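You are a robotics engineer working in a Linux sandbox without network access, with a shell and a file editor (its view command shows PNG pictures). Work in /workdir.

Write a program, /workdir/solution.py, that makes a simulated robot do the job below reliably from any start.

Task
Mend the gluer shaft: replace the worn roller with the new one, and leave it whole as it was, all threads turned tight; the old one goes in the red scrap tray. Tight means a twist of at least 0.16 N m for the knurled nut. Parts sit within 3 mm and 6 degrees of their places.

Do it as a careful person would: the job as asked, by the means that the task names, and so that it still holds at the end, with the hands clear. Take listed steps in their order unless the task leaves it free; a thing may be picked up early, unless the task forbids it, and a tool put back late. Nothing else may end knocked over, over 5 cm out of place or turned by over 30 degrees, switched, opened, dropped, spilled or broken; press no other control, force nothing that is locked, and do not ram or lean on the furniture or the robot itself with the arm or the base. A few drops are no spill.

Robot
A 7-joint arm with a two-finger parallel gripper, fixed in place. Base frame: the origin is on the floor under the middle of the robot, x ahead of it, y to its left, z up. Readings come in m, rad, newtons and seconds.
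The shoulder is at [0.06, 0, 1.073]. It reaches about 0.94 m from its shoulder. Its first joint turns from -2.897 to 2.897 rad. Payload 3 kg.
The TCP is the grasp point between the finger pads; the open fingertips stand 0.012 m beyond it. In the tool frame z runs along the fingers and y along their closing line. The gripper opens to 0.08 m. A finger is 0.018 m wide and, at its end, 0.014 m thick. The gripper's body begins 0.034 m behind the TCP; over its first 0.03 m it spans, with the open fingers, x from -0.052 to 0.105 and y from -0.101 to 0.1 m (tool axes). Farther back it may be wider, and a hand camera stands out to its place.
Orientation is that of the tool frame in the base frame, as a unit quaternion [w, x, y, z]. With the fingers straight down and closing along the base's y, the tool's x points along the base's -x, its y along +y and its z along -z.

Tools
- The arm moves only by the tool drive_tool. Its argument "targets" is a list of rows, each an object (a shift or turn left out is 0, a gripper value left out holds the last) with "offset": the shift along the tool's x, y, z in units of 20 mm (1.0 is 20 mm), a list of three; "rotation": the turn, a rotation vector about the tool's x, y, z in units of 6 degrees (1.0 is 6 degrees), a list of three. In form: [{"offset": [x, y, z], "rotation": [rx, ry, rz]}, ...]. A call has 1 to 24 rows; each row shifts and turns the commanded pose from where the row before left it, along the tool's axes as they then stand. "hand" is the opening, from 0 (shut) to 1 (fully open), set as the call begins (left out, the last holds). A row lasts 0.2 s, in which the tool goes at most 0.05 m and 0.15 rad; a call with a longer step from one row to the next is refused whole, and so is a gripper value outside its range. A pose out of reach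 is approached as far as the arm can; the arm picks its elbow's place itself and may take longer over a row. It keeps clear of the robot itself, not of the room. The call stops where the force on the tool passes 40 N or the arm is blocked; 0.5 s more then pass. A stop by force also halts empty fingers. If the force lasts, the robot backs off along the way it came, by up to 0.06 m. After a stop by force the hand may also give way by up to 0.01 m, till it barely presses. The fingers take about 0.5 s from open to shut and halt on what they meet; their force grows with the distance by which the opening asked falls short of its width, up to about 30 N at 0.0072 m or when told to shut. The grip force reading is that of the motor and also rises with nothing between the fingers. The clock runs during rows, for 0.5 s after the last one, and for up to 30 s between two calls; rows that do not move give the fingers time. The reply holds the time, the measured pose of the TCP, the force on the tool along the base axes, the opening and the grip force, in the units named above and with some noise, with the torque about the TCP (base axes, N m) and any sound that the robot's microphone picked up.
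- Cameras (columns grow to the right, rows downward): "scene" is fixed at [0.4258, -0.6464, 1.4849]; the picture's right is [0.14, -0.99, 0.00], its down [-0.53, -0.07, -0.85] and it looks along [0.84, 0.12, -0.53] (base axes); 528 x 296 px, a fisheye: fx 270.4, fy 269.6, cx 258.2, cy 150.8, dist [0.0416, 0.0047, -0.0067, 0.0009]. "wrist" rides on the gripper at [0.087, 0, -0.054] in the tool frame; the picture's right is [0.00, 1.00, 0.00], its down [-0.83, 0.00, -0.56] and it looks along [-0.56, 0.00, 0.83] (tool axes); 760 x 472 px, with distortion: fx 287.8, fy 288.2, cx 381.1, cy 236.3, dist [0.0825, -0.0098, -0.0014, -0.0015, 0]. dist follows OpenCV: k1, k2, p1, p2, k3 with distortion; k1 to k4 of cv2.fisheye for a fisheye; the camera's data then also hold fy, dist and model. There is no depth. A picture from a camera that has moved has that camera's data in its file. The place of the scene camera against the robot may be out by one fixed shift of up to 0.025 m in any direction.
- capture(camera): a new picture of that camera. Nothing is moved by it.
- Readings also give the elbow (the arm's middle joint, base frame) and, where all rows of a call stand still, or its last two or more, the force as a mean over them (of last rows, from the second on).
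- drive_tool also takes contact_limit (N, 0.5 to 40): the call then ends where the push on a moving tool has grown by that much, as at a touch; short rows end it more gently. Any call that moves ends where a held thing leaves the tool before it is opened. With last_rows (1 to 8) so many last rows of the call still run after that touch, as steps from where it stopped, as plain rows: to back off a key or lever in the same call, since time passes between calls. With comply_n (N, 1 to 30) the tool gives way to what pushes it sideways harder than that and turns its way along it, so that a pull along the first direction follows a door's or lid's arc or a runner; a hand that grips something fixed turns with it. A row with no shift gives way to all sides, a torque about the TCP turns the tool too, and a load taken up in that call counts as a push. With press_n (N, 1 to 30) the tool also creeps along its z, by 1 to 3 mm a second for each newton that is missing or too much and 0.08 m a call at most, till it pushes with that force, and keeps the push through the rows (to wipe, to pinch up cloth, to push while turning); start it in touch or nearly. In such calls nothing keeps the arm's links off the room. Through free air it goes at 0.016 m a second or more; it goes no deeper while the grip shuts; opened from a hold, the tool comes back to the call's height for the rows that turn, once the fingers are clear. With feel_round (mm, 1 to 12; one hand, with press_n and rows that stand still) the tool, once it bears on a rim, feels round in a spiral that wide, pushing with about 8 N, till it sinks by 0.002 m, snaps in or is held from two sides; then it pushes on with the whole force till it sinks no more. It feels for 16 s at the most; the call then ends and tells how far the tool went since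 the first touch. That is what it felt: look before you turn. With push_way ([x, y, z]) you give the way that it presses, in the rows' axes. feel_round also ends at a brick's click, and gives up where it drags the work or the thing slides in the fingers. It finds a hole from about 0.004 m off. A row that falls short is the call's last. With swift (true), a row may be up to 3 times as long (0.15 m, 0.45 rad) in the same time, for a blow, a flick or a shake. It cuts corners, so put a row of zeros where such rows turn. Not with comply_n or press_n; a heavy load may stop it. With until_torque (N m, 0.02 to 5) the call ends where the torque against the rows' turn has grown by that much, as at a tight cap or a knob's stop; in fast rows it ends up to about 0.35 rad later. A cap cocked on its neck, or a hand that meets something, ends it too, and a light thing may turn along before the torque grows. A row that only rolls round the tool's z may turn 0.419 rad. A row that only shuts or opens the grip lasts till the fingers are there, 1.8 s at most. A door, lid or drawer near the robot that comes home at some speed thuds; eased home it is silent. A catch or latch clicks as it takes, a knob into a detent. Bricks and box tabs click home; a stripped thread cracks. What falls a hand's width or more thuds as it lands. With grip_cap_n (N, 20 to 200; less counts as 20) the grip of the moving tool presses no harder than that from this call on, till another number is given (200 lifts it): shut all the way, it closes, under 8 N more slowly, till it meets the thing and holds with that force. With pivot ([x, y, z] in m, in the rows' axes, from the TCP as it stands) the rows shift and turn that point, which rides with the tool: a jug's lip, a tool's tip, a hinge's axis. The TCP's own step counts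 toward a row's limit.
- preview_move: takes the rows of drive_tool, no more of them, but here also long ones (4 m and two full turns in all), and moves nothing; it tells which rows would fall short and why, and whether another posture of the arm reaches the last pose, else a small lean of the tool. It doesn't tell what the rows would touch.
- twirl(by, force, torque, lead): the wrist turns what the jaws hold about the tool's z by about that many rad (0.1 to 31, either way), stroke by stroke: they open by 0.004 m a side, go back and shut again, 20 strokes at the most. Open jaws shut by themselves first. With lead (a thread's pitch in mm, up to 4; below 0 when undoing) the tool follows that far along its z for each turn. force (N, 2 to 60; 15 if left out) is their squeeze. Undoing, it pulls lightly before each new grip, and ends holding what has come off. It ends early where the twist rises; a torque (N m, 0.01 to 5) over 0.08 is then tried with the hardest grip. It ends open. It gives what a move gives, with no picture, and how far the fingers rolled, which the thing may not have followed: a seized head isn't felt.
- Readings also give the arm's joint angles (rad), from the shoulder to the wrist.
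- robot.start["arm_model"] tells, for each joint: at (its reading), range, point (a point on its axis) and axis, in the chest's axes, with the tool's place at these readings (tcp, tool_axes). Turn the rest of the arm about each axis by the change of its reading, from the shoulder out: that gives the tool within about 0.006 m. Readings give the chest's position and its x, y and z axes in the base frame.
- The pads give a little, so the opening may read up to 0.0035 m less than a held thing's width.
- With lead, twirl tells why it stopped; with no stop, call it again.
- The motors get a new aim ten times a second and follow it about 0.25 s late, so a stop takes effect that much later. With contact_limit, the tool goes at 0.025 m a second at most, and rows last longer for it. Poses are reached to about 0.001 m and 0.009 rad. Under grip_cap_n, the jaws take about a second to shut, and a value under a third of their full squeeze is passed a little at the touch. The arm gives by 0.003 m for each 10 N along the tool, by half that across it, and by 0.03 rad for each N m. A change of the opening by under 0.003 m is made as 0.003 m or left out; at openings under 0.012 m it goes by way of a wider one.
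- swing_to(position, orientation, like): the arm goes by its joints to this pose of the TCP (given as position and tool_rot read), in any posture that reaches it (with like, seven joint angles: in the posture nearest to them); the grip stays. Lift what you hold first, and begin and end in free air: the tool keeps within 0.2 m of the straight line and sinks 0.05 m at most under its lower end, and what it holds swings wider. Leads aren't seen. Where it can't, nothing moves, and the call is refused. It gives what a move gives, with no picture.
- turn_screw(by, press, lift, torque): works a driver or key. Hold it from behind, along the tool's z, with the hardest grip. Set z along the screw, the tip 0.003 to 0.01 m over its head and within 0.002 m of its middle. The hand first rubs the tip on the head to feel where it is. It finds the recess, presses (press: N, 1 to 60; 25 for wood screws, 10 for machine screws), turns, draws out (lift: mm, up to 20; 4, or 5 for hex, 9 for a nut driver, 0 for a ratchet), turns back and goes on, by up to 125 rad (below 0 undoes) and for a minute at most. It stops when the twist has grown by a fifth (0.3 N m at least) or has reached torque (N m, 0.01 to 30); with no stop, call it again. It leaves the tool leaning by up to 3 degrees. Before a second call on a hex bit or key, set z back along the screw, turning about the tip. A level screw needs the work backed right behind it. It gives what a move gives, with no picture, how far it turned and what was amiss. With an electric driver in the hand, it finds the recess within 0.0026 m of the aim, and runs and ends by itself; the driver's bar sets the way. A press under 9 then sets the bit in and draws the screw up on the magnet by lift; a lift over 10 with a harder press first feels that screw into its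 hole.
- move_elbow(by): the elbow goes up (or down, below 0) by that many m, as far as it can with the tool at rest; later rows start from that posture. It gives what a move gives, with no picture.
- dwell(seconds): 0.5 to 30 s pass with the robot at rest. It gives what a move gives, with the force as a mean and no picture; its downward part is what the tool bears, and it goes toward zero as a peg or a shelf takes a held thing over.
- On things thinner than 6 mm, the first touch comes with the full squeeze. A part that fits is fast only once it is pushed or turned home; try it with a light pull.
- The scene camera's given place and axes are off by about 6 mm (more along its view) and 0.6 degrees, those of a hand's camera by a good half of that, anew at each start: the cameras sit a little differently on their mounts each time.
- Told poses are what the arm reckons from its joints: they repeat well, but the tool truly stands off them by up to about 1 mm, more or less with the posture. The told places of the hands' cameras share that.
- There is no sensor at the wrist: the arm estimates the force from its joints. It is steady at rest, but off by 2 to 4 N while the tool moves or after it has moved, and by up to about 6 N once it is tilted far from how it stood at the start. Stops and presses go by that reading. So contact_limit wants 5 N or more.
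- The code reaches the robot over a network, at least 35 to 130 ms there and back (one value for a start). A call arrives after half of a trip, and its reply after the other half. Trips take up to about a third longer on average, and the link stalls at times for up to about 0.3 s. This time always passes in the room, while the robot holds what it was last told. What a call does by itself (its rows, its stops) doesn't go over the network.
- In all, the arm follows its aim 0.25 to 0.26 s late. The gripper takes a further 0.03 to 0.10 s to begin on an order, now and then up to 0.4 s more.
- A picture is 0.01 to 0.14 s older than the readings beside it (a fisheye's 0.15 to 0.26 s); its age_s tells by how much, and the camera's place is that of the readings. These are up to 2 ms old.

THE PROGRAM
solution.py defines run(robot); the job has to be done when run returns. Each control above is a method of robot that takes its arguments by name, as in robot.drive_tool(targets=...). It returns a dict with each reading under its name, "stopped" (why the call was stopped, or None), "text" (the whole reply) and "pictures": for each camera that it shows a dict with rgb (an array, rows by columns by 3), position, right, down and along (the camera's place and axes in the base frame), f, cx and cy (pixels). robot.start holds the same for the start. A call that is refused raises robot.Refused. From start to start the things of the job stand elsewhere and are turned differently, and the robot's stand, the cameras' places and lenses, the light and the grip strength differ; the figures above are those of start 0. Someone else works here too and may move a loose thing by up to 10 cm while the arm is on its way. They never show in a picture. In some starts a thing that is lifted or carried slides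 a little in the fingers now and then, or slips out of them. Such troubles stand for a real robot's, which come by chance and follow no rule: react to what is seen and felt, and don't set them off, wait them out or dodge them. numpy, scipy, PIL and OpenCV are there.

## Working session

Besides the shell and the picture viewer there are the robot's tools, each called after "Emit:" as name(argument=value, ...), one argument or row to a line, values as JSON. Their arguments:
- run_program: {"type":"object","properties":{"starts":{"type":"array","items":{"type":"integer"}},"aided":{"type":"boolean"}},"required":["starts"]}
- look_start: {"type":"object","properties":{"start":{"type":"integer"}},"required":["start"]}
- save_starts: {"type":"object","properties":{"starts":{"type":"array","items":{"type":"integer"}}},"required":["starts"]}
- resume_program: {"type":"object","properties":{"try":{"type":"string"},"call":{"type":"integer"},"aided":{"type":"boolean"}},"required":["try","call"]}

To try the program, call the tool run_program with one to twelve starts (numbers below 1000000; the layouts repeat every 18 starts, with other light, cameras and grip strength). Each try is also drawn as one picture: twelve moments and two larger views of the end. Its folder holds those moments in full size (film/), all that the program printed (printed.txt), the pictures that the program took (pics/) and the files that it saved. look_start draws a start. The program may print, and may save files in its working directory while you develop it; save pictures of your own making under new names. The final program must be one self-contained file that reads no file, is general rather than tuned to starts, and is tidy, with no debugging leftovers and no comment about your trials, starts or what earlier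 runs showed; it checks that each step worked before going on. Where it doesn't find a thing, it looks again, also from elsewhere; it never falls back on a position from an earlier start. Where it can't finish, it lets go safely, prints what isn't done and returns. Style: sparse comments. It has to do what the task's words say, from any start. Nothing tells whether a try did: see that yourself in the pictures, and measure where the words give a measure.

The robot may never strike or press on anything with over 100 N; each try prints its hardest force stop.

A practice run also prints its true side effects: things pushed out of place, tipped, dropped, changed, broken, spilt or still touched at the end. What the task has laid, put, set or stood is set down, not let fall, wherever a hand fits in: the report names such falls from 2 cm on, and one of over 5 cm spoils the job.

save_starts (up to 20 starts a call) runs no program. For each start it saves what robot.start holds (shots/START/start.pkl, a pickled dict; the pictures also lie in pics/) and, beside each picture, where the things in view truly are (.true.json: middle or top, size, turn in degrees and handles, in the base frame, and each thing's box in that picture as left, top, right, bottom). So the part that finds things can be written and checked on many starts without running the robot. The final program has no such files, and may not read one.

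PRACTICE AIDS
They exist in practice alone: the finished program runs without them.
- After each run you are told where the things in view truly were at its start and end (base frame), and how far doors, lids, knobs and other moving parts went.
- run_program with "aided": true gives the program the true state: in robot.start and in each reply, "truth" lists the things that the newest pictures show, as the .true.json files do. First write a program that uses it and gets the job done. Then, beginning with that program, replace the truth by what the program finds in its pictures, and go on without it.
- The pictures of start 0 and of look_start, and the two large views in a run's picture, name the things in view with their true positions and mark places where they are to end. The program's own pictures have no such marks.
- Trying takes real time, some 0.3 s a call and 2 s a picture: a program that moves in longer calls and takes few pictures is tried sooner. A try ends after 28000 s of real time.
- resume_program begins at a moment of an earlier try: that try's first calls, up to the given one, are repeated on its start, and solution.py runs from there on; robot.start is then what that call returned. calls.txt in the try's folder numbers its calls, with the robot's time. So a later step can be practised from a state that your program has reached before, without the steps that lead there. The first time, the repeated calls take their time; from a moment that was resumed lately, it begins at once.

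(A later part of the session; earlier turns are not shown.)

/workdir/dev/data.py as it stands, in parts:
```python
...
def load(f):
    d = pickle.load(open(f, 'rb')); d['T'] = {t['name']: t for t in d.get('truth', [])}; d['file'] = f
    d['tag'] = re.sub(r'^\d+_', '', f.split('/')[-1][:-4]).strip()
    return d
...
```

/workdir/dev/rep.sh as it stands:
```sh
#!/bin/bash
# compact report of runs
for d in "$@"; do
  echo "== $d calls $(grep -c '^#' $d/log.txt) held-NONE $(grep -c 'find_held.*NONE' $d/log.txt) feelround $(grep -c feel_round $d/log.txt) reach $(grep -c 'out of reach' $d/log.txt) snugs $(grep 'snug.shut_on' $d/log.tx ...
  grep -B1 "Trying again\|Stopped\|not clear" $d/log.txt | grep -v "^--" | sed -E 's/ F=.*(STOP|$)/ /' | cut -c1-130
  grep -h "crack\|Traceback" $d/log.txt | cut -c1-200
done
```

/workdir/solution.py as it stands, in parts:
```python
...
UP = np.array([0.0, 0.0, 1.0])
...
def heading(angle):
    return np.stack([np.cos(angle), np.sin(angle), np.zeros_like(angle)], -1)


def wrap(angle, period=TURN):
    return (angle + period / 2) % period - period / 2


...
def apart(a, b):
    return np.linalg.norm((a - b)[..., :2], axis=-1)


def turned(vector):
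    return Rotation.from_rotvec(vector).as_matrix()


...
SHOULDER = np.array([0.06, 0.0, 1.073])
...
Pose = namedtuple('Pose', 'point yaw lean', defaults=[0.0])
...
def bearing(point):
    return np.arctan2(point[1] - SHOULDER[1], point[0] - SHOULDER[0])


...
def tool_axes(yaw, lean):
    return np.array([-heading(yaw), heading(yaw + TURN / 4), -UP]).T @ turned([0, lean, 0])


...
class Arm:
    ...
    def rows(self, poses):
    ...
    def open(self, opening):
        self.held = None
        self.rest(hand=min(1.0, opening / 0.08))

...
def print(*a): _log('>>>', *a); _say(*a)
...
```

Emit:
run_program(
  starts=[108,109,110,111,112,113,114,115,116,117,118,119],
  aided=true,
)

```text
start 108: the program ran to its end; ended at 419 s after 278 calls; force stops 0; side effects: none; picture: runs/038_start108/film.png
truly, at the start (base frame, m): shaft collar middle [0.689, 0.336, 0.776], turned -45.0 degrees; belt roller middle [0.689, 0.336, 0.793], turned -45.0 degrees; short spacer sleeve middle [0.689, 0.336, 0.811], turned -45.0 degrees; new roller middle [0.773, 0.122, 0.751], turned 125.0 degrees; long spacer sleeve middle [0.689, 0.336, 0.853], turned -45.0 degrees; knurled nut middle [0.689, 0.336, 0.874], turned -45.0 degrees; worn roller middle [0.689, 0.336, 0.829], turned -45.0 degrees; red scrap tray top [0.877, 0.269, 0.744], turned -45.0 degrees
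truly, at the end (base frame, m): shaft collar middle [0.689, 0.336, 0.776], turned -45.0 degrees; belt roller middle [0.689, 0.336, 0.793], turned -45.0 degrees; short spacer sleeve middle [0.689, 0.336, 0.811], turned -45.0 degrees; new roller middle [0.69, 0.336, 0.829], turned 135.0 degrees; long spacer sleeve middle [0.689, 0.336, 0.853], turned -49.0 degrees; knurled nut middle [0.689, 0.336, 0.874], turned 73.0 degrees; worn roller middle [0.877, 0.268, 0.755], turned -1.0 degrees; red scrap tray top [0.877, 0.269, 0.744], turned -45.0 degrees; scrap tray middle [0.877, 0.269, 0.752], turned -45.0 degrees; leaflet middle [1.001, 0.505, 0.873], turned -51.0 degrees
Trying again: the spacer sleeve slipped out of the fingers.
The new roller is on the shaft, the nut is tight and the worn roller is in the scrap tray.

start 109: the program ran to its end; ended at 384 s after 263 calls; force stops 0; side effects: none; picture: runs/038_start109/film.png
truly, at the start (base frame, m): shaft collar middle [0.3, 0.575, 0.776], turned 0.0 degrees; belt roller middle [0.3, 0.575, 0.793], turned 0.0 degrees; short spacer sleeve middle [0.3, 0.575, 0.811], turned 0.0 degrees; new roller middle [0.49, 0.444, 0.751], turned -101.0 degrees; long spacer sleeve middle [0.3, 0.575, 0.853], turned 0.0 degrees; knurled nut middle [0.3, 0.575, 0.874], turned 0.0 degrees; worn roller middle [0.3, 0.575, 0.829], turned 0.0 degrees; red scrap tray top [0.482, 0.631, 0.744], turned 120.0 degrees
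truly, at the end (base frame, m): shaft collar middle [0.3, 0.575, 0.776], turned 0.0 degrees; belt roller middle [0.3, 0.575, 0.793], turned 0.0 degrees; short spacer sleeve middle [0.3, 0.575, 0.811], turned 0.0 degrees; new roller middle [0.3, 0.575, 0.829], turned -60.0 degrees; long spacer sleeve middle [0.3, 0.576, 0.853], turned -2.0 degrees; knurled nut middle [0.3, 0.575, 0.874], turned 120.0 degrees; worn roller middle [0.483, 0.631, 0.755], turned 30.0 degrees; red scrap tray top [0.482, 0.631, 0.744], turned 120.0 degrees; scrap tray middle [0.482, 0.631, 0.752], turned 120.0 degrees; leaflet middle [0.38, 0.854, 0.873], turned 2.0 degrees
The new roller is on the shaft, the nut is tight and the worn roller is in the scrap tray.

start 110: the program ran to its end; ended at 401 s after 263 calls; force stops 0; side effects: none; picture: runs/038_start110/film.png
truly, at the start (base frame, m): shaft collar middle [0.675, 0.05, 0.776], turned -90.0 degrees; belt roller middle [0.675, 0.05, 0.793], turned -90.0 degrees; short spacer sleeve middle [0.675, 0.05, 0.811], turned -90.0 degrees; new roller middle [0.601, -0.075, 0.751], turned -86.0 degrees; long spacer sleeve middle [0.675, 0.05, 0.853], turned -90.0 degrees; knurled nut middle [0.675, 0.05, 0.874], turned -90.0 degrees; worn roller middle [0.675, 0.05, 0.829], turned -90.0 degrees; red scrap tray top [0.76, -0.13, 0.744], turned -90.0 degrees
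truly, at the end (base frame, m): shaft collar middle [0.675, 0.05, 0.776], turned -90.0 degrees; belt roller middle [0.675, 0.05, 0.793], turned -90.0 degrees; new roller middle [0.675, 0.05, 0.829], turned -90.0 degrees; long spacer sleeve middle [0.675, 0.05, 0.853], turned -91.0 degrees; knurled nut middle [0.675, 0.05, 0.874], turned 37.0 degrees; worn roller middle [0.759, -0.129, 0.755], turned -75.0 degrees; red scrap tray top [0.76, -0.13, 0.744], turned -90.0 degrees; scrap tray middle [0.76, -0.13, 0.752], turned -90.0 degrees; leaflet middle [0.994, 0.044, 0.873], turned -80.0 degrees
The new roller is on the shaft, the nut is tight and the worn roller is in the scrap tray.

start 111: the program ran to its end; ended at 403 s after 263 calls; force stops 0; side effects: none; picture: runs/038_start111/film.png
truly, at the start (base frame, m): shaft collar middle [0.725, 0.0, 0.776], turned -90.0 degrees; belt roller middle [0.725, 0.0, 0.793], turned -90.0 degrees; new roller middle [0.578, -0.173, 0.751], turned 67.0 degrees; long spacer sleeve middle [0.725, 0.0, 0.853], turned -90.0 degrees; knurled nut middle [0.725, 0.0, 0.874], turned -90.0 degrees; worn roller middle [0.725, 0.0, 0.829], turned -90.0 degrees; red scrap tray top [0.779, -0.155, 0.744], turned 102.0 degrees
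truly, at the end (base frame, m): belt roller middle [0.725, 0.0, 0.793], turned -90.0 degrees; new roller middle [0.725, 0.0, 0.829], turned 90.0 degrees; long spacer sleeve middle [0.725, 0.0, 0.853], turned -90.0 degrees; knurled nut middle [0.725, 0.0, 0.874], turned 43.0 degrees; worn roller middle [0.777, -0.156, 0.755], turned -50.0 degrees; red scrap tray top [0.779, -0.155, 0.744], turned 102.0 degrees; scrap tray middle [0.779, -0.155, 0.752], turned 102.0 degrees; leaflet middle [0.993, -0.003, 0.873], turned -94.0 degrees
The new roller is on the shaft, the nut is tight and the worn roller is in the scrap tray.

start 112: the program ran to its end; ended at 464 s after 319 calls; force stops 0; side effects: none; picture: runs/038_start112/film.png
truly, at the start (base frame, m): belt roller middle [0.0, 0.575, 0.793], turned 0.0 degrees; new roller middle [0.023, 0.492, 0.751], turned 96.0 degrees; long spacer sleeve middle [0.0, 0.575, 0.853], turned 0.0 degrees; knurled nut middle [0.0, 0.575, 0.874], turned 0.0 degrees; worn roller middle [0.0, 0.575, 0.829], turned 0.0 degrees; red scrap tray top [0.155, 0.551, 0.744], turned -114.0 degrees; scrap tray middle [0.155, 0.551, 0.752], turned -114.0 degrees
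truly, at the end (base frame, m): shaft collar middle [0.0, 0.575, 0.776], turned 0.0 degrees; belt roller middle [0.0, 0.575, 0.793], turned 0.0 degrees; short spacer sleeve middle [0.0, 0.575, 0.811], turned 0.0 degrees; new roller middle [0.0, 0.575, 0.829], turned 60.0 degrees; long spacer sleeve middle [0.0, 0.575, 0.853], turned -1.0 degrees; knurled nut middle [0.0, 0.575, 0.874], turned 111.0 degrees; worn roller middle [0.155, 0.551, 0.755], turned 128.0 degrees; red scrap tray top [0.155, 0.551, 0.744], turned -114.0 degrees; scrap tray middle [0.155, 0.551, 0.752], turned -114.0 degrees; leaflet middle [-0.06, 0.805, 0.873], turned -15.0 degrees
Trying again: the knurled nut slipped out of the fingers.
Trying again: the knurled nut slipped out of the fingers.
The new roller is on the shaft, the nut is tight and the worn roller is in the scrap tray.

start 113: the program ran to its end; ended at 419 s after 275 calls; force stops 0; side effects: none; picture: runs/038_start113/film.png
truly, at the start (base frame, m): shaft collar middle [0.15, 0.725, 0.776], turned 0.0 degrees; belt roller middle [0.15, 0.725, 0.793], turned 0.0 degrees; short spacer sleeve middle [0.15, 0.725, 0.811], turned 0.0 degrees; new roller middle [0.303, 0.766, 0.751], turned 139.0 degrees; long spacer sleeve middle [0.15, 0.725, 0.853], turned 0.0 degrees; knurled nut middle [0.15, 0.725, 0.874], turned 0.0 degrees; worn roller middle [0.15, 0.725, 0.829], turned 0.0 degrees; red scrap tray top [0.247, 0.629, 0.744], turned 69.0 degrees
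truly, at the end (base frame, m): shaft collar middle [0.15, 0.725, 0.776], turned 0.0 degrees; belt roller middle [0.15, 0.725, 0.793], turned 0.0 degrees; short spacer sleeve middle [0.15, 0.725, 0.811], turned 1.0 degrees; new roller middle [0.15, 0.725, 0.829], turned 0.0 degrees; long spacer sleeve middle [0.15, 0.725, 0.853], turned 2.0 degrees; knurled nut middle [0.15, 0.725, 0.874], turned 126.0 degrees; worn roller middle [0.245, 0.631, 0.755], turned 145.0 degrees; red scrap tray top [0.247, 0.629, 0.744], turned 69.0 degrees; scrap tray middle [0.247, 0.629, 0.752], turned 69.0 degrees
The new roller is on the shaft, the nut is tight and the worn roller is in the scrap tray.

start 114: the program ran to its end; ended at 422 s after 290 calls; force stops 0; side effects: none; picture: runs/038_start114/film.png
truly, at the start (base frame, m): shaft collar middle [0.477, 0.548, 0.776], turned -45.0 degrees; belt roller middle [0.477, 0.548, 0.793], turned -45.0 degrees; new roller middle [0.584, 0.374, 0.751], turned -58.0 degrees; long spacer sleeve middle [0.477, 0.548, 0.853], turned -45.0 degrees; knurled nut middle [0.477, 0.548, 0.874], turned -45.0 degrees; worn roller middle [0.477, 0.548, 0.829], turned -45.0 degrees; red scrap tray top [0.665, 0.481, 0.744], turned -45.0 degrees
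truly, at the end (base frame, m): belt roller middle [0.477, 0.548, 0.793], turned -45.0 degrees; new roller middle [0.477, 0.548, 0.829], turned -45.0 degrees; long spacer sleeve middle [0.478, 0.548, 0.853], turned 68.0 degrees; knurled nut middle [0.477, 0.548, 0.874], turned 6.0 degrees; worn roller middle [0.665, 0.48, 0.755], turned -28.0 degrees; red scrap tray top [0.665, 0.481, 0.744], turned -45.0 degrees; scrap tray middle [0.665, 0.481, 0.752], turned -45.0 degrees; leaflet middle [0.764, 0.777, 0.873], turned -38.0 degrees
Trying again: the spacer sleeve slipped out of the fingers.
The new roller is on the shaft, the nut is tight and the worn roller is in the scrap tray.

start 115: the program ran to its end; ended at 438 s after 285 calls; force stops 0; side effects: none; picture: runs/038_start115/film.png
truly, at the start (base frame, m): shaft collar middle [0.583, 0.583, 0.776], turned -45.0 degrees; belt roller middle [0.583, 0.583, 0.793], turned -45.0 degrees; short spacer sleeve middle [0.583, 0.583, 0.811], turned -45.0 degrees; new roller middle [0.555, 0.485, 0.751], turned -30.0 degrees; long spacer sleeve middle [0.583, 0.583, 0.853], turned -45.0 degrees; knurled nut middle [0.583, 0.583, 0.874], turned -45.0 degrees; worn roller middle [0.583, 0.583, 0.829], turned -45.0 degrees; red scrap tray top [0.677, 0.41, 0.744], turned -6.0 degrees
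truly, at the end (base frame, m): shaft collar middle [0.583, 0.583, 0.776], turned -45.0 degrees; belt roller middle [0.583, 0.583, 0.793], turned -45.0 degrees; short spacer sleeve middle [0.583, 0.583, 0.811], turned -45.0 degrees; new roller middle [0.584, 0.583, 0.829], turned -45.0 degrees; long spacer sleeve middle [0.584, 0.584, 0.853], turned -46.0 degrees; knurled nut middle [0.583, 0.583, 0.874], turned 88.0 degrees; worn roller middle [0.679, 0.414, 0.755], turned -38.0 degrees; red scrap tray top [0.678, 0.41, 0.744], turned -6.0 degrees; scrap tray middle [0.678, 0.41, 0.752], turned -6.0 degrees
Trying again: something is in the way of the knurled nut.
The new roller is on the shaft, the nut is tight and the worn roller is in the scrap tray.

start 116: the program ran to its end; ended at 412 s after 260 calls; force stops 0; side effects: none; picture: runs/038_start116/film.png
truly, at the start (base frame, m): belt roller middle [0.477, 0.548, 0.793], turned -45.0 degrees; new roller middle [0.457, 0.417, 0.751], turned -82.0 degrees; long spacer sleeve middle [0.477, 0.548, 0.853], turned -45.0 degrees; knurled nut middle [0.477, 0.548, 0.874], turned -45.0 degrees; worn roller middle [0.477, 0.548, 0.829], turned -45.0 degrees; red scrap tray top [0.665, 0.481, 0.744], turned -45.0 degrees; scrap tray middle [0.665, 0.481, 0.752], turned -45.0 degrees
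truly, at the end (base frame, m): belt roller middle [0.478, 0.548, 0.793], turned -45.0 degrees; new roller middle [0.477, 0.548, 0.829], turned -105.0 degrees; long spacer sleeve middle [0.478, 0.548, 0.853], turned -46.0 degrees; knurled nut middle [0.477, 0.548, 0.874], turned 14.0 degrees; worn roller middle [0.666, 0.48, 0.755], turned -29.0 degrees; red scrap tray top [0.664, 0.482, 0.744], turned -45.0 degrees; scrap tray middle [0.664, 0.482, 0.752], turned -45.0 degrees; leaflet middle [0.674, 0.727, 0.873], turned -45.0 degrees
The new roller is on the shaft, the nut is tight and the worn roller is in the scrap tray.

start 117: the program ran to its end; ended at 371 s after 257 calls; force stops 0; side effects: none; picture: runs/038_start117/film.png
truly, at the start (base frame, m): shaft collar middle [0.625, 0.25, 0.776], turned -90.0 degrees; belt roller middle [0.625, 0.25, 0.793], turned -90.0 degrees; new roller middle [0.6, -0.032, 0.751], turned -168.0 degrees; long spacer sleeve middle [0.625, 0.25, 0.853], turned -90.0 degrees; knurled nut middle [0.625, 0.25, 0.874], turned -90.0 degrees; worn roller middle [0.625, 0.25, 0.829], turned -90.0 degrees; red scrap tray top [0.516, 0.163, 0.744], turned -165.0 degrees; scrap tray middle [0.516, 0.163, 0.752], turned -165.0 degrees
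truly, at the end (base frame, m): shaft collar middle [0.625, 0.25, 0.776], turned -90.0 degrees; belt roller middle [0.625, 0.25, 0.793], turned -90.0 degrees; short spacer sleeve middle [0.625, 0.25, 0.811], turned -90.0 degrees; new roller middle [0.625, 0.25, 0.829], turned -150.0 degrees; long spacer sleeve middle [0.625, 0.25, 0.853], turned -89.0 degrees; knurled nut middle [0.625, 0.25, 0.874], turned 39.0 degrees; worn roller middle [0.515, 0.166, 0.755], turned -125.0 degrees; red scrap tray top [0.516, 0.163, 0.744], turned -165.0 degrees; scrap tray middle [0.516, 0.163, 0.752], turned -165.0 degrees
The new roller is on the shaft, the nut is tight and the worn roller is in the scrap tray.

start 118: the program ran to its end; ended at 379 s after 253 calls; force stops 1, the hardest at 40 N; side effects: none; picture: runs/038_start118/film.png
truly, at the start (base frame, m): belt roller middle [0.407, 0.548, 0.793], turned -45.0 degrees; new roller middle [0.575, 0.588, 0.751], turned 100.0 degrees; long spacer sleeve middle [0.407, 0.548, 0.853], turned -45.0 degrees; knurled nut middle [0.407, 0.548, 0.874], turned -45.0 degrees; worn roller middle [0.407, 0.548, 0.829], turned -45.0 degrees; red scrap tray top [0.544, 0.349, 0.744], turned -41.0 degrees
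truly, at the end (base frame, m): shaft collar middle [0.407, 0.548, 0.776], turned -45.0 degrees; belt roller middle [0.407, 0.548, 0.793], turned -45.0 degrees; short spacer sleeve middle [0.407, 0.548, 0.811], turned -45.0 degrees; new roller middle [0.407, 0.548, 0.829], turned 135.0 degrees; long spacer sleeve middle [0.406, 0.549, 0.853], turned -46.0 degrees; knurled nut middle [0.407, 0.548, 0.874], turned 71.0 degrees; worn roller middle [0.545, 0.348, 0.755], turned -26.0 degrees; red scrap tray top [0.544, 0.349, 0.744], turned -41.0 degrees; scrap tray middle [0.544, 0.349, 0.752], turned -41.0 degrees
The new roller is on the shaft, the nut is tight and the worn roller is in the scrap tray.

start 119: the program ran to its end; ended at 334 s after 216 calls; force stops 0; side effects: none; picture: runs/038_start119/film.png
truly, at the start (base frame, m): belt roller middle [0.477, 0.477, 0.793], turned -45.0 degrees; new roller middle [0.343, 0.436, 0.751], turned -72.0 degrees; long spacer sleeve middle [0.477, 0.477, 0.853], turned -45.0 degrees; knurled nut middle [0.477, 0.477, 0.874], turned -45.0 degrees; worn roller middle [0.477, 0.477, 0.829], turned -45.0 degrees; red scrap tray top [0.626, 0.369, 0.744], turned -155.0 degrees
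truly, at the end (base frame, m): shaft collar middle [0.477, 0.477, 0.776], turned -45.0 degrees; belt roller middle [0.477, 0.477, 0.793], turned -45.0 degrees; short spacer sleeve middle [0.477, 0.477, 0.811], turned -45.0 degrees; new roller middle [0.343, 0.436, 0.751], turned -72.0 degrees; long spacer sleeve middle [0.422, 0.306, 0.753], turned -52.0 degrees; knurled nut middle [0.358, 0.612, 0.747], turned 33.0 degrees; worn roller middle [0.242, 0.528, 0.751], turned -23.0 degrees; red scrap tray top [0.626, 0.369, 0.744], turned -155.0 degrees
Trying again: something is in the way of the worn roller.
Trying again: something is in the way of the worn roller.
Trying again: something is in the way of the worn roller.
Trying again: something is in the way of the worn roller.
Trying again: something is in the way of the worn roller.
Trying again: something is in the way of the worn roller.
Trying again: something is in the way of the worn roller.
Trying again: something is in the way of the worn roller.
Trying again: something is in the way of the worn roller.
Trying again: something is in the way of the worn roller.
Stopped: something is in the way of the worn roller. Not done: scrap the worn roller, fit the new roller, put back the sleeve, put back the nut, tighten the nut, see that the worn roller is in the tray.
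```

```bash
cd /workdir; dev/rep.sh runs/038_start1{08,09,10,11,12,13,14,15,16,17,18}; grep -n -B3 -A3 "passed its limit" runs/038_start118/log.txt | cut -c1-240;  grep -n -B12 -A6 "Trying again" runs/038_start115/log.txt | cut -c1-200
```

```text
== runs/038_start108 calls 258 held-NONE 0 feelround 1 reach 0 snugs 1 gaps 0.45
#153 238.4 refit.fetch.pick.rise n=6  p=[0.5702, 0.4699, 0.8743] 
>>> Trying again: the spacer sleeve slipped out of the fingers.
== runs/038_start109 calls 246 held-NONE 0 feelround 0 reach 0 snugs 2 gaps 0.27
== runs/038_start110 calls 246 held-NONE 0 feelround 1 reach 0 snugs 1 gaps 0.51
== runs/038_start111 calls 246 held-NONE 0 feelround 1 reach 0 snugs 1 gaps 0.72
== runs/038_start112 calls 299 held-NONE 0 feelround 1 reach 0 snugs 2 gaps 0.39
#64 109.3 set_aside.free.take_off.lift_off n=1  p=[0.0007, 0.5749, 0.9298] 
>>> Trying again: the knurled nut slipped out of the fingers.
#189 290.4 refit.fetch.pick.rise n=6  p=[-0.164, 0.5019, 0.8514] 
>>> Trying again: the knurled nut slipped out of the fingers.
== runs/038_start113 calls 256 held-NONE 0 feelround 1 reach 0 snugs 1 gaps 0.47
== runs/038_start114 calls 271 held-NONE 0 feelround 0 reach 0 snugs 2 gaps 0.05
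#88 150.9 set_aside.park._ap.approach.travel n=5  p=[0.3314, 0.442, 0.9309] 
>>> Trying again: the spacer sleeve slipped out of the fingers.
== runs/038_start115 calls 264 held-NONE 0 feelround 1 reach 0 snugs 1 gaps 0.45
#69 120.4 set_aside.park.set_down.feel n=18 {'contact_limit': 6} p=[0.408, 0.5473, 0.7622] 
>>> Trying again: something is in the way of the knurled nut.
== runs/038_start116 calls 242 held-NONE 0 feelround 1 reach 0 snugs 1 gaps 0.25
== runs/038_start117 calls 240 held-NONE 0 feelround 0 reach 0 snugs 1 gaps 0.7
== runs/038_start118 calls 236 held-NONE 0 feelround 2 reach 0 snugs 1 gaps 0.69
166-#135 210.1 refit.thread_on n=1  p=[0.4067, 0.549, 0.9135] F=[0.1, 1.0, 0.4] Tz=0.06 w=0.0552 g=25.7 q3=0.045  
167-#136 213.5 refit.thread_on.feel n=14 {'contact_limit': 8} p=[0.4069, 0.5484, 0.8859] F=[-0.6, -0.5, 0.2] Tz=0.16 w=0.0552 g=26.0 q3=0.047  
168-#137 215.0 refit.thread_on.slides_on.press.rest n=5 {'press_n': 10, 'comply_n': 3} p=[0.4071, 0.5486, 0.883] F=[-1.9, -2.9, 8.8] Tz=0.1 w=0.0552 g=26.6 q3=0.047  
169:#138 220.1 refit.thread_on.slides_on.press.rest n=5 {'press_n': 6, 'feel_round': 3} p=[0.4061, 0.5475, 0.8501] F=[1.0, 1.7, 1.0] Tz=0.15 w=0.0552 g=26.2 q3=0.047 STOP stopped in row 5: the force on the tool passed its limit at 40 N (the
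170-#139 221.1 refit.thread_on.feel n=2 {'contact_limit': 12} p=[0.4065, 0.5481, 0.8529] F=[1.2, -0.5, 0.7] Tz=0.17 w=0.0552 g=25.8 q3=0.049  
171-#140 222.0 refit.thread_on.open.rest n=1 {'hand': 0.9000000000000001} p=[0.4065, 0.5481, 0.853] F=[1.1, -0.7, 1.5] Tz=0.17 w=0.0722 g=0.1 q3=0.049  
172-#141 222.9 refit.thread_on n=2 {'hand': 1.0} p=[0.406, 0.5481, 0.8993] F=[-0.4, 0.8, -0.1] Tz=0.07 w=0.0799 g=0.0 q3=0.058  
78-#61 109.1 set_aside.free.take_off.lift_off.grip.feel n=2 {'contact_limit': 8} p=[0.5829, 0.5842, 0.8916] F=[1.6, -1.8, 1.4] Tz=-0.09 w=0.0516 g=0.1 q3=0.075  
79-#62 110.6 set_aside.free.take_off.lift_off.grip.shut_on.rest n=1 {'hand': 0.0, 'grip_cap_n': 200} p=[0.5834, 0.5839, 0.8911] F=[1.5, -1.0, 1.5] Tz=-0.07 w=0.0389 g=27.6 q3=0.075  
80-#63 112.2 set_aside.free.take_off.lift_off.draw_off.feel n=5 {'contact_limit': 10} p=[0.5835, 0.5839, 0.9017] F=[2.0, 0.5, -1.5] Tz=-0.24 w=0.0389 g=28.0 q3=0.075  
81-#64 113.1 set_aside.free.take_off.lift_off n=1  p=[0.5833, 0.5838, 0.9302] F=[1.7, -0.2, -1.5] Tz=0.04 w=0.0389 g=27.9 q3=0.077  
82-#66 115.1 set_aside.park._ap.approach.travel n=5  p=[0.4072, 0.5461, 0.9308] F=[0.3, -0.2, 0.0] Tz=-0.11 w=0.0389 g=28.1 q3=0.122  
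83-      approach knurled nut [0.4073 0.5465 0.754 ] turn 0.02 lean 0.0 open 0.06 room 0.0379 spare 0.141
84-#67 SHOT 9 set_aside.park.scan.look
85-      find_held knurled nut [0.4067 0.5455 0.9312] tilt [ 0.1 -0.1] share 0.89 err [-0.3  0.5  0.2] yaw 0.0 truetilt 0 (0.2s)
86-      find_tray [0.6774 0.4124 0.74  ] -5.2 true [0.677, 0.41, 0.752] (0.0s)
87-      find_standing new roller [0.5554 0.486  0.762 ] share 0.88 err [0.4 1.  0. ] yaw 0.2 truetilt 0 (0.1s)
88-#68 116.8 set_aside.park.set_down n=4  p=[0.4079, 0.5472, 0.7872] F=[2.8, -1.9, -1.4] Tz=-0.07 w=0.0389 g=28.1 q3=0.101  
89-#69 120.4 set_aside.park.set_down.feel n=18 {'contact_limit': 6} p=[0.408, 0.5473, 0.7622] F=[-1.9, 0.0, -1.2] Tz=-0.06 w=0.0389 g=28.3 q3=0.098 STOP stopped in row 15: the force on the tool change
90:>>> Trying again: something is in the way of the knurled nut.
91-#70 122.4 recover.rise n=6  p=[0.4076, 0.547, 0.9301] F=[1.6, 0.8, -0.4] Tz=-0.04 w=0.0389 g=28.1 q3=0.147  
92-      approach knurled nut [0.4073 0.5465 0.754 ] turn 0.02 lean 0.0 open 0.06 room 0.0378 spare 0.140
93-#72 SHOT 10 set_aside.park.scan.look
94-      find_held knurled nut [0.4071 0.5466 0.931 ] tilt [ 0.2 -0. ] share 0.88 err [ 0.1 -0.4  1. ] yaw 0.0 truetilt 0 (0.1s)
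95-      find_standing new roller [0.5557 0.4859 0.762 ] share 0.84 err [0.7 0.9 0. ] yaw 0.9 truetilt 0 (0.1s)
96-#73 124.2 set_aside.park.set_down n=4  p=[0.4078, 0.5478, 0.7865] F=[-0.4, -0.6, 0.5] Tz=0.02 w=0.0389 g=27.9 q3=0.119  
```

```bash
cd /workdir; grep -n -m1 -B22 -A24 "Trying again" runs/038_start119/log.txt | cut -c1-220
```

```text
122-#99 SHOT 14 scrap.free.gap.look
123-      find_on_shaft worn roller gap 0.51 true [0.477, 0.477, 0.829] -45.0 (0.2s)
124-#101 172.6 scrap.free.take_off._ap.approach.travel n=18  p=[0.473, 0.4782, 0.9299] F=[-0.4, 1.6, 0.4] Tz=-0.19 w=0.08 g=0.1 q3=0.054  
125-      approach worn roller [0.477  0.4783 0.8404] turn 2.35 lean 0.73 open 0.076 room 0.0711 spare 0.237
126-#102 173.8 scrap.free.take_off n=2  p=[0.4736, 0.4777, 0.8851] F=[-0.1, 1.3, -2.2] Tz=-0.09 w=0.08 g=0.0 q3=-0.007  
127-#103 179.2 scrap.free.take_off.lift_off.grip.feel n=24 {'contact_limit': 8} p=[0.4734, 0.4777, 0.8371] F=[1.1, 1.0, 0.2] Tz=-0.12 w=0.08 g=0.0 q3=-0.024  
128-#104 180.3 scrap.free.take_off.lift_off.grip.feel n=2 {'contact_limit': 8} p=[0.4739, 0.4777, 0.8333] F=[-0.7, 2.4, -1.3] Tz=-0.14 w=0.08 g=0.1 q3=-0.026  
129-#105 181.3 scrap.free.take_off.lift_off.grip.shut_on.rest n=1 {'hand': 0.0, 'grip_cap_n': 200} p=[0.4737, 0.478, 0.8334] F=[-1.3, 1.3, -0.1] Tz=-0.03 w=0.0555 g=24.0 q3=-0.024  
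130-#106 186.8 scrap.free.take_off.lift_off.draw_off.feel n=24 {'contact_limit': 28} p=[0.4735, 0.4778, 0.8811] F=[-1.1, 1.3, -1.3] Tz=-0.19 w=0.0555 g=24.0 q3=0.0  
131-#107 189.6 scrap.free.take_off.lift_off.draw_off.feel n=11 {'contact_limit': 28} p=[0.4728, 0.4781, 0.9028] F=[-1.2, 0.7, -1.1] Tz=-0.12 w=0.0555 g=23.5 q3=0.012  
132-#108 190.4 scrap.free.take_off.lift_off n=1  p=[0.4727, 0.4776, 0.9285] F=[-0.2, 1.9, -0.9] Tz=-0.15 w=0.0555 g=24.0 q3=0.028  
133-#110 193.1 scrap._ap.approach.travel n=9  p=[0.6233, 0.3729, 0.9293] F=[-0.2, 0.2, -1.6] Tz=-0.11 w=0.0555 g=23.8 q3=-0.049  
134-      approach worn roller [0.6255 0.3695 0.7659] turn 1.45 lean 0.73 open 0.064 room 0.0031 spare 0.076
135-#112 194.7 scrap.sees_tray.travel n=4  p=[0.5687, 0.4838, 0.9305] F=[-0.2, 1.3, 0.3] Tz=-0.12 w=0.0555 g=24.1 q3=0.005  
136-#113 SHOT 15 scrap.sees_tray.scan.look
137-      find_held worn roller [0.5699 0.4808 0.9375] tilt [-0.1  0.3] share 0.89 err [-0.1 -0.2  0.5] yaw -0.2 truetilt 0 (0.0s)
138-      find_tray [0.6255 0.3693 0.7399] 24.8 true [0.626, 0.369, 0.752] (0.0s)
139-      find_standing spacer sleeve [0.4218 0.3061 0.7659] share 0.74 err [-0.2  0.1 -0.1] yaw -0.0 truetilt 0 (0.1s)
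140-      find_standing new roller [0.3414 0.4369 0.7619] share 0.81 err [-1.6  0.9 -0.1] yaw 0.5 truetilt 0 (0.1s)
141-#115 196.7 scrap.travel n=4  p=[0.6244, 0.3734, 0.93] F=[0.7, 1.6, -0.2] Tz=-0.2 w=0.0555 g=24.3 q3=-0.037  
142-#116 198.1 scrap.set_down n=4  p=[0.625, 0.3728, 0.7921] F=[-1.6, -0.9, -1.1] Tz=0.0 w=0.0555 g=23.8 q3=-0.072  
143-#117 201.1 scrap.set_down.feel n=18 {'contact_limit': 6} p=[0.6246, 0.3735, 0.7724] F=[0.1, 0.7, 0.0] Tz=0.03 w=0.0555 g=23.7 q3=-0.072 STOP stopped in row 12: the arm was blocked; the commanded pose is now the  
144:>>> Trying again: something is in the way of the worn roller.
145-#118 202.9 recover.rise n=6  p=[0.6238, 0.3734, 0.9301] F=[-1.0, 0.2, -0.3] Tz=-0.14 w=0.0555 g=24.4 q3=-0.051  
146-      approach worn roller [0.6255 0.3693 0.7659] turn 1.45 lean 0.73 open 0.064 room 0.0025 spare 0.076
147-#121 204.7 scrap.sees_tray.travel n=4  p=[0.57, 0.4834, 0.9302] F=[0.8, -1.2, -1.3] Tz=-0.19 w=0.0555 g=24.4 q3=0.0  
148-#122 SHOT 16 scrap.sees_tray.scan.look
149-      find_held worn roller [0.5713 0.4806 0.9372] tilt [-0.1  0.2] share 0.88 err [-0.7  0.6  0.2] yaw -0.2 truetilt 0 (0.0s)
150-      find_tray [0.6256 0.3695 0.7399] 24.7 true [0.626, 0.369, 0.752] (0.0s)
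151-      find_standing spacer sleeve [0.422  0.3062 0.7659] share 0.76 err [-0.   0.2 -0.1] yaw -0.0 truetilt 0 (0.1s)
152-      find_standing new roller [0.3416 0.4368 0.7619] share 0.88 err [-1.4  0.8 -0.1] yaw 0.4 truetilt 0 (0.1s)
153-#124 206.8 scrap.travel n=4  p=[0.6242, 0.3719, 0.9295] F=[-0.3, 1.3, -1.3] Tz=-0.13 w=0.0555 g=23.4 q3=-0.04  
154-#125 208.3 scrap.set_down n=4  p=[0.6254, 0.3719, 0.7925] F=[-1.2, 0.3, -2.9] Tz=0.0 w=0.0555 g=24.0 q3=-0.051  
155-#126 213.2 scrap.set_down.feel n=18 {'contact_limit': 6} p=[0.6193, 0.3669, 0.7752] F=[1.2, 2.0, 0.8] Tz=-0.24 w=0.0555 g=23.6 q3=-0.052 STOP stopped in row 17: the arm was blocked (forearm on something outside); 
156->>> Trying again: something is in the way of the worn roller.
157-#127 215.3 recover.rise n=6  p=[0.6192, 0.367, 0.9298] F=[-1.0, -0.3, -1.6] Tz=-0.02 w=0.0555 g=23.4 q3=-0.028  
158-#129 216.3 scrap._ap.approach.travel n=1  p=[0.6245, 0.3717, 0.9296] F=[1.0, 0.6, -1.8] Tz=-0.23 w=0.0555 g=24.0 q3=-0.028  
159-      approach worn roller [0.6256 0.3695 0.7659] turn 1.45 lean 0.73 open 0.064 room 0.0024 spare 0.076
160-#131 217.9 scrap.sees_tray.travel n=4  p=[0.5687, 0.4838, 0.9304] F=[-0.5, 0.2, -1.9] Tz=-0.08 w=0.0555 g=24.0 q3=0.023  
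161-#132 SHOT 17 scrap.sees_tray.scan.look
162-      find_held worn roller [0.5702 0.481  0.9377] tilt [-0.  0.] share 0.92 err [0.2 1.  0.7] yaw -0.3 truetilt 0 (0.0s)
163-      find_tray [0.6255 0.3699 0.7399] 24.9 true [0.626, 0.369, 0.752] (0.0s)
164-      find_standing spacer sleeve [0.4217 0.3066 0.7659] share 0.73 err [-0.3  0.6 -0.1] yaw -0.0 truetilt 0 (0.1s)
165-      find_standing new roller [0.3413 0.4374 0.7619] share 0.86 err [-1.7  1.4 -0.1] yaw 0.7 truetilt 0 (0.1s)
166-#134 220.1 scrap.travel n=4  p=[0.6242, 0.372, 0.9294] F=[-0.2, 1.9, -3.6] Tz=-0.19 w=0.0555 g=24.5 q3=-0.019  
167-#135 221.5 scrap.set_down n=4  p=[0.6244, 0.3729, 0.7927] F=[0.7, 0.3, -0.4] Tz=-0.21 w=0.0555 g=24.4 q3=-0.028  
168-#136 226.2 scrap.set_down.feel n=18 {'contact_limit': 6} p=[0.6189, 0.3668, 0.774] F=[0.3, -1.3, -1.6] Tz=-0.15 w=0.0555 g=23.6 q3=-0.035 STOP stopped in row 17: the arm was blocked (forearm on something outside); 
```

```bash
cd /workdir; cat > dev/wristfit.py <<'P'
import pickle,glob,sys,numpy as np,re
sys.path.insert(0,'/workdir')
from solution import *
np.set_printoptions(precision=3,suppress=True,linewidth=200)
import builtins; print=builtins.print
model={k:np.array(v) for k,v in pickle.load(open('shots/0/start.pkl','rb'))['arm_model'].items()}
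def fk(q):
    pts=list(model['point'])+[model['tcp']]; ax=list(model['axis'])
    for k in range(7):
        R=turned((q[k]-model['at'][k])*ax[k]); c=pts[k].copy()
        for j in range(k+1,8):
            pts[j]=c+R@(pts[j]-c)
            if j<7: ax[j]=R@ax[j]
    return np.array(pts)+[0,0,1.073],np.array(ax)
def unit(v): return v/np.linalg.norm(v)
def est(pose):
    along=tool_axes(pose.yaw,pose.lean)[:,2]
    hub=pose.point-0.207*along
    span=np.linalg.norm(hub-SHOULDER)
    pitch=np.arcsin((SHOULDER-hub)[2]/span)+np.arccos(min(1,(span**2+0.09)/(0.9*span)))
    back=np.sin(pitch)*UP-np.cos(pitch)*heading(bearing(hub))
    side=unit(np.cross(along,back))
    return hub+0.088*np.cross(side,along),side,back,back@along
if __name__=='__main__':
  seen=set();rows=[]
  for f in sorted(glob.glob('runs/0[123]*/*.pkl')):
    d=pickle.load(open(f,'rb')).get('last')
    if not d or 'joint angles' not in d: continue
    ax=Rotation.from_quat(np.roll(d['tool_rot'],-1)).as_matrix()
    pose=Pose(np.array(d['position']),np.arctan2(-ax[0,1],ax[1,1]),np.arctan2(ax[2,0],-ax[2,2]))
    key=(round(pose.lean,1),round(wrap(pose.yaw-bearing(pose.point))/.4),round(apart(pose.point,SHOULDER)/.15))
    if key in seen: continue
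    seen.add(key)
    P,A=fk(d['joint angles']); W,side,back,c=est(pose)
    rows.append((key,f'{key} q5,6 {d["joint angles"][4:6]} c {c:.2f} dW {np.linalg.norm(W-P[5]):.3f} side.ax6 {side@A[5]:.2f} back.ax5 {-back@A[4]:.2f}'))
  for k,r in sorted(rows): 
    if abs(k[0])>0.1 or k[1]%4==0: print(r)
P
python dev/wristfit.py; rm -f log.txt
```

```text
(np.float64(-0.4), 0, 3) q5,6 [0.031, 0.162] c -0.85 dW 0.001 side.ax6 1.00 back.ax5 0.92
(np.float64(-0.4), 0, 4) q5,6 [-0.07, 0.213] c -0.83 dW 0.005 side.ax6 1.00 back.ax5 0.93
(np.float64(-0.4), 1, 4) q5,6 [0.086, 0.408] c -0.72 dW 0.006 side.ax6 1.00 back.ax5 0.94
(np.float64(-0.3), 0, 3) q5,6 [0.087, 0.211] c -0.82 dW 0.004 side.ax6 1.00 back.ax5 0.92
(np.float64(-0.3), 0, 4) q5,6 [0.079, 0.428] c -0.71 dW 0.005 side.ax6 1.00 back.ax5 0.94
(np.float64(-0.3), 1, 4) q5,6 [0.089, 0.419] c -0.71 dW 0.003 side.ax6 1.00 back.ax5 0.94
(np.float64(0.0), -4, 2) q5,6 [0.733, 1.733] c -0.04 dW 0.065 side.ax6 0.73 back.ax5 0.72
(np.float64(-0.0), -4, 3) q5,6 [0.969, 1.99] c -0.06 dW 0.079 side.ax6 0.59 back.ax5 0.52
(np.float64(-0.0), -4, 4) q5,6 [0.035, 0.787] c -0.46 dW 0.002 side.ax6 1.00 back.ax5 0.96
(np.float64(-0.0), -4, 5) q5,6 [0.15, 1.246] c 0.09 dW 0.005 side.ax6 1.00 back.ax5 0.91
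(np.float64(0.0), 0, 2) q5,6 [0.096, 0.176] c -0.84 dW 0.006 side.ax6 1.00 back.ax5 0.92
(np.float64(0.0), 0, 3) q5,6 [-0.017, 1.265] c -0.11 dW 0.001 side.ax6 1.00 back.ax5 0.98
(np.float64(0.0), 0, 4) q5,6 [-0.014, 0.791] c -0.47 dW 0.000 side.ax6 1.00 back.ax5 0.96
(np.float64(0.0), 0, 5) q5,6 [-0.014, 1.257] c 0.10 dW 0.000 side.ax6 1.00 back.ax5 0.92
(np.float64(-0.0), 4, 3) q5,6 [-0.01, 0.67] c -0.56 dW 0.000 side.ax6 1.00 back.ax5 0.95
(np.float64(-0.0), 4, 4) q5,6 [-0.093, 0.796] c -0.46 dW 0.006 side.ax6 1.00 back.ax5 0.96
(np.float64(-0.0), 4, 5) q5,6 [-0.227, 1.269] c 0.09 dW 0.007 side.ax6 1.00 back.ax5 0.92
(np.float64(-0.0), 8, 4) q5,6 [-0.154, 0.805] c -0.46 dW 0.009 side.ax6 0.99 back.ax5 0.96
(np.float64(0.0), 8, 5) q5,6 [-0.419, 1.285] c 0.09 dW 0.013 side.ax6 0.99 back.ax5 0.92
(np.float64(0.2), 0, 3) q5,6 [-0.002, 1.532] c 0.13 dW 0.001 side.ax6 1.00 back.ax5 0.99
(np.float64(0.2), 0, 4) q5,6 [-0.188, 1.745] c 0.34 dW 0.008 side.ax6 1.00 back.ax5 0.98
(np.float64(0.2), 0, 5) q5,6 [0.255, 1.808] c 0.42 dW 0.010 side.ax6 0.99 back.ax5 0.98
(np.float64(0.2), 7, 5) q5,6 [-0.44, 0.97] c -0.30 dW 0.016 side.ax6 0.98 back.ax5 0.94
(np.float64(0.3), -8, 6) q5,6 [-0.449, 0.77] c -0.48 dW 0.018 side.ax6 0.98 back.ax5 0.94
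(np.float64(0.3), 0, 3) q5,6 [0.035, 1.473] c 0.07 dW 0.003 side.ax6 1.00 back.ax5 0.99
(np.float64(0.3), 0, 4) q5,6 [0.052, 1.557] c 0.17 dW 0.003 side.ax6 1.00 back.ax5 0.98
(np.float64(0.4), -8, 6) q5,6 [-0.469, 0.764] c -0.49 dW 0.019 side.ax6 0.97 back.ax5 0.94
(np.float64(0.4), 0, 4) q5,6 [0.051, 1.028] c -0.27 dW 0.004 side.ax6 1.00 back.ax5 0.96
(np.float64(0.5), -8, 6) q5,6 [-0.534, 0.623] c -0.61 dW 0.023 side.ax6 0.97 back.ax5 0.94
(np.float64(0.5), 6, 4) q5,6 [-0.862, 0.466] c -0.74 dW 0.020 side.ax6 0.97 back.ax5 0.95
(np.float64(0.7), -8, 4) q5,6 [-0.97, -0.408] c -0.99 dW 0.130 side.ax6 -0.08 back.ax5 0.91
(np.float64(0.7), -8, 5) q5,6 [-1.073, -0.019] c -0.96 dW 0.096 side.ax6 0.40 back.ax5 0.96
(np.float64(0.7), -8, 6) q5,6 [-0.841, 0.291] c -0.87 dW 0.052 side.ax6 0.83 back.ax5 0.95
(np.float64(0.7), -4, 4) q5,6 [0.805, 1.227] c -0.20 dW 0.014 side.ax6 0.99 back.ax5 0.98
(np.float64(0.7), -3, 4) q5,6 [0.74, 1.433] c -0.03 dW 0.015 side.ax6 0.98 back.ax5 0.98
(np.float64(0.7), -3, 5) q5,6 [0.714, 1.787] c 0.42 dW 0.021 side.ax6 0.97 back.ax5 0.95
(np.float64(0.7), 0, 3) q5,6 [0.007, 1.634] c 0.20 dW 0.001 side.ax6 1.00 back.ax5 0.99
(np.float64(0.7), 0, 4) q5,6 [-0.014, 1.862] c 0.42 dW 0.003 side.ax6 1.00 back.ax5 0.99
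(np.float64(0.7), 3, 3) q5,6 [-0.761, 1.204] c -0.22 dW 0.012 side.ax6 0.99 back.ax5 0.98
(np.float64(0.7), 3, 4) q5,6 [-0.73, 1.204] c -0.18 dW 0.010 side.ax6 0.99 back.ax5 0.98
(np.float64(0.7), 3, 5) q5,6 [-0.656, 1.517] c 0.13 dW 0.012 side.ax6 0.99 back.ax5 0.97
(np.float64(0.7), 4, 3) q5,6 [-0.803, 1.133] c -0.27 dW 0.009 side.ax6 0.99 back.ax5 0.98
(np.float64(0.7), 4, 4) q5,6 [-0.77, 1.173] c -0.20 dW 0.010 side.ax6 0.99 back.ax5 0.97
(np.float64(0.7), 4, 5) q5,6 [-0.672, 1.33] c -0.01 dW 0.012 side.ax6 0.99 back.ax5 0.97
(np.float64(0.7), 5, 3) q5,6 [-1.007, 0.913] c -0.47 dW 0.014 side.ax6 0.99 back.ax5 0.98
(np.float64(0.7), 5, 4) q5,6 [-1.18, 1.007] c -0.49 dW 0.021 side.ax6 0.97 back.ax5 0.98
(np.float64(0.7), 5, 5) q5,6 [-0.962, 0.656] c -0.60 dW 0.014 side.ax6 0.99 back.ax5 0.96
(np.float64(0.7), 6, 3) q5,6 [-1.623, 0.426] c -0.83 dW 0.030 side.ax6 0.94 back.ax5 0.97
(np.float64(0.7), 6, 4) q5,6 [-1.546, 0.578] c -0.79 dW 0.027 side.ax6 0.96 back.ax5 0.98
(np.float64(0.7), 6, 5) q5,6 [-1.347, 0.581] c -0.76 dW 0.026 side.ax6 0.96 back.ax5 0.98
(np.float64(0.7), 7, 3) q5,6 [-1.962, 0.276] c -0.91 dW 0.047 side.ax6 0.86 back.ax5 0.97
(np.float64(0.7), 7, 4) q5,6 [-1.604, 0.276] c -0.90 dW 0.040 side.ax6 0.90 back.ax5 0.97
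(np.float64(0.7), 7, 5) q5,6 [-1.141, 0.175] c -0.92 dW 0.043 side.ax6 0.88 back.ax5 0.97
(np.float64(0.7), 8, 3) q5,6 [-2.761, 0.061] c -1.00 dW 0.125 side.ax6 -0.02 back.ax5 0.99
(np.float64(0.7), 8, 4) q5,6 [-1.035, -0.051] c -0.96 dW 0.067 side.ax6 0.70 back.ax5 0.95
(np.float64(0.7), 8, 5) q5,6 [-0.838, 0.106] c -0.92 dW 0.052 side.ax6 0.83 back.ax5 0.95
(np.float64(0.8), 6, 4) q5,6 [-1.499, 0.562] c -0.76 dW 0.024 side.ax6 0.96 back.ax5 0.98
(np.float64(0.9), -8, 4) q5,6 [-2.829, 0.075] c -0.99 dW 0.119 side.ax6 0.07 back.ax5 0.99
(np.float64(0.9), 6, 3) q5,6 [-1.679, 0.674] c -0.69 dW 0.019 side.ax6 0.98 back.ax5 0.98
(np.float64(0.9), 6, 4) q5,6 [-1.644, 0.808] c -0.71 dW 0.021 side.ax6 0.97 back.ax5 0.98
```

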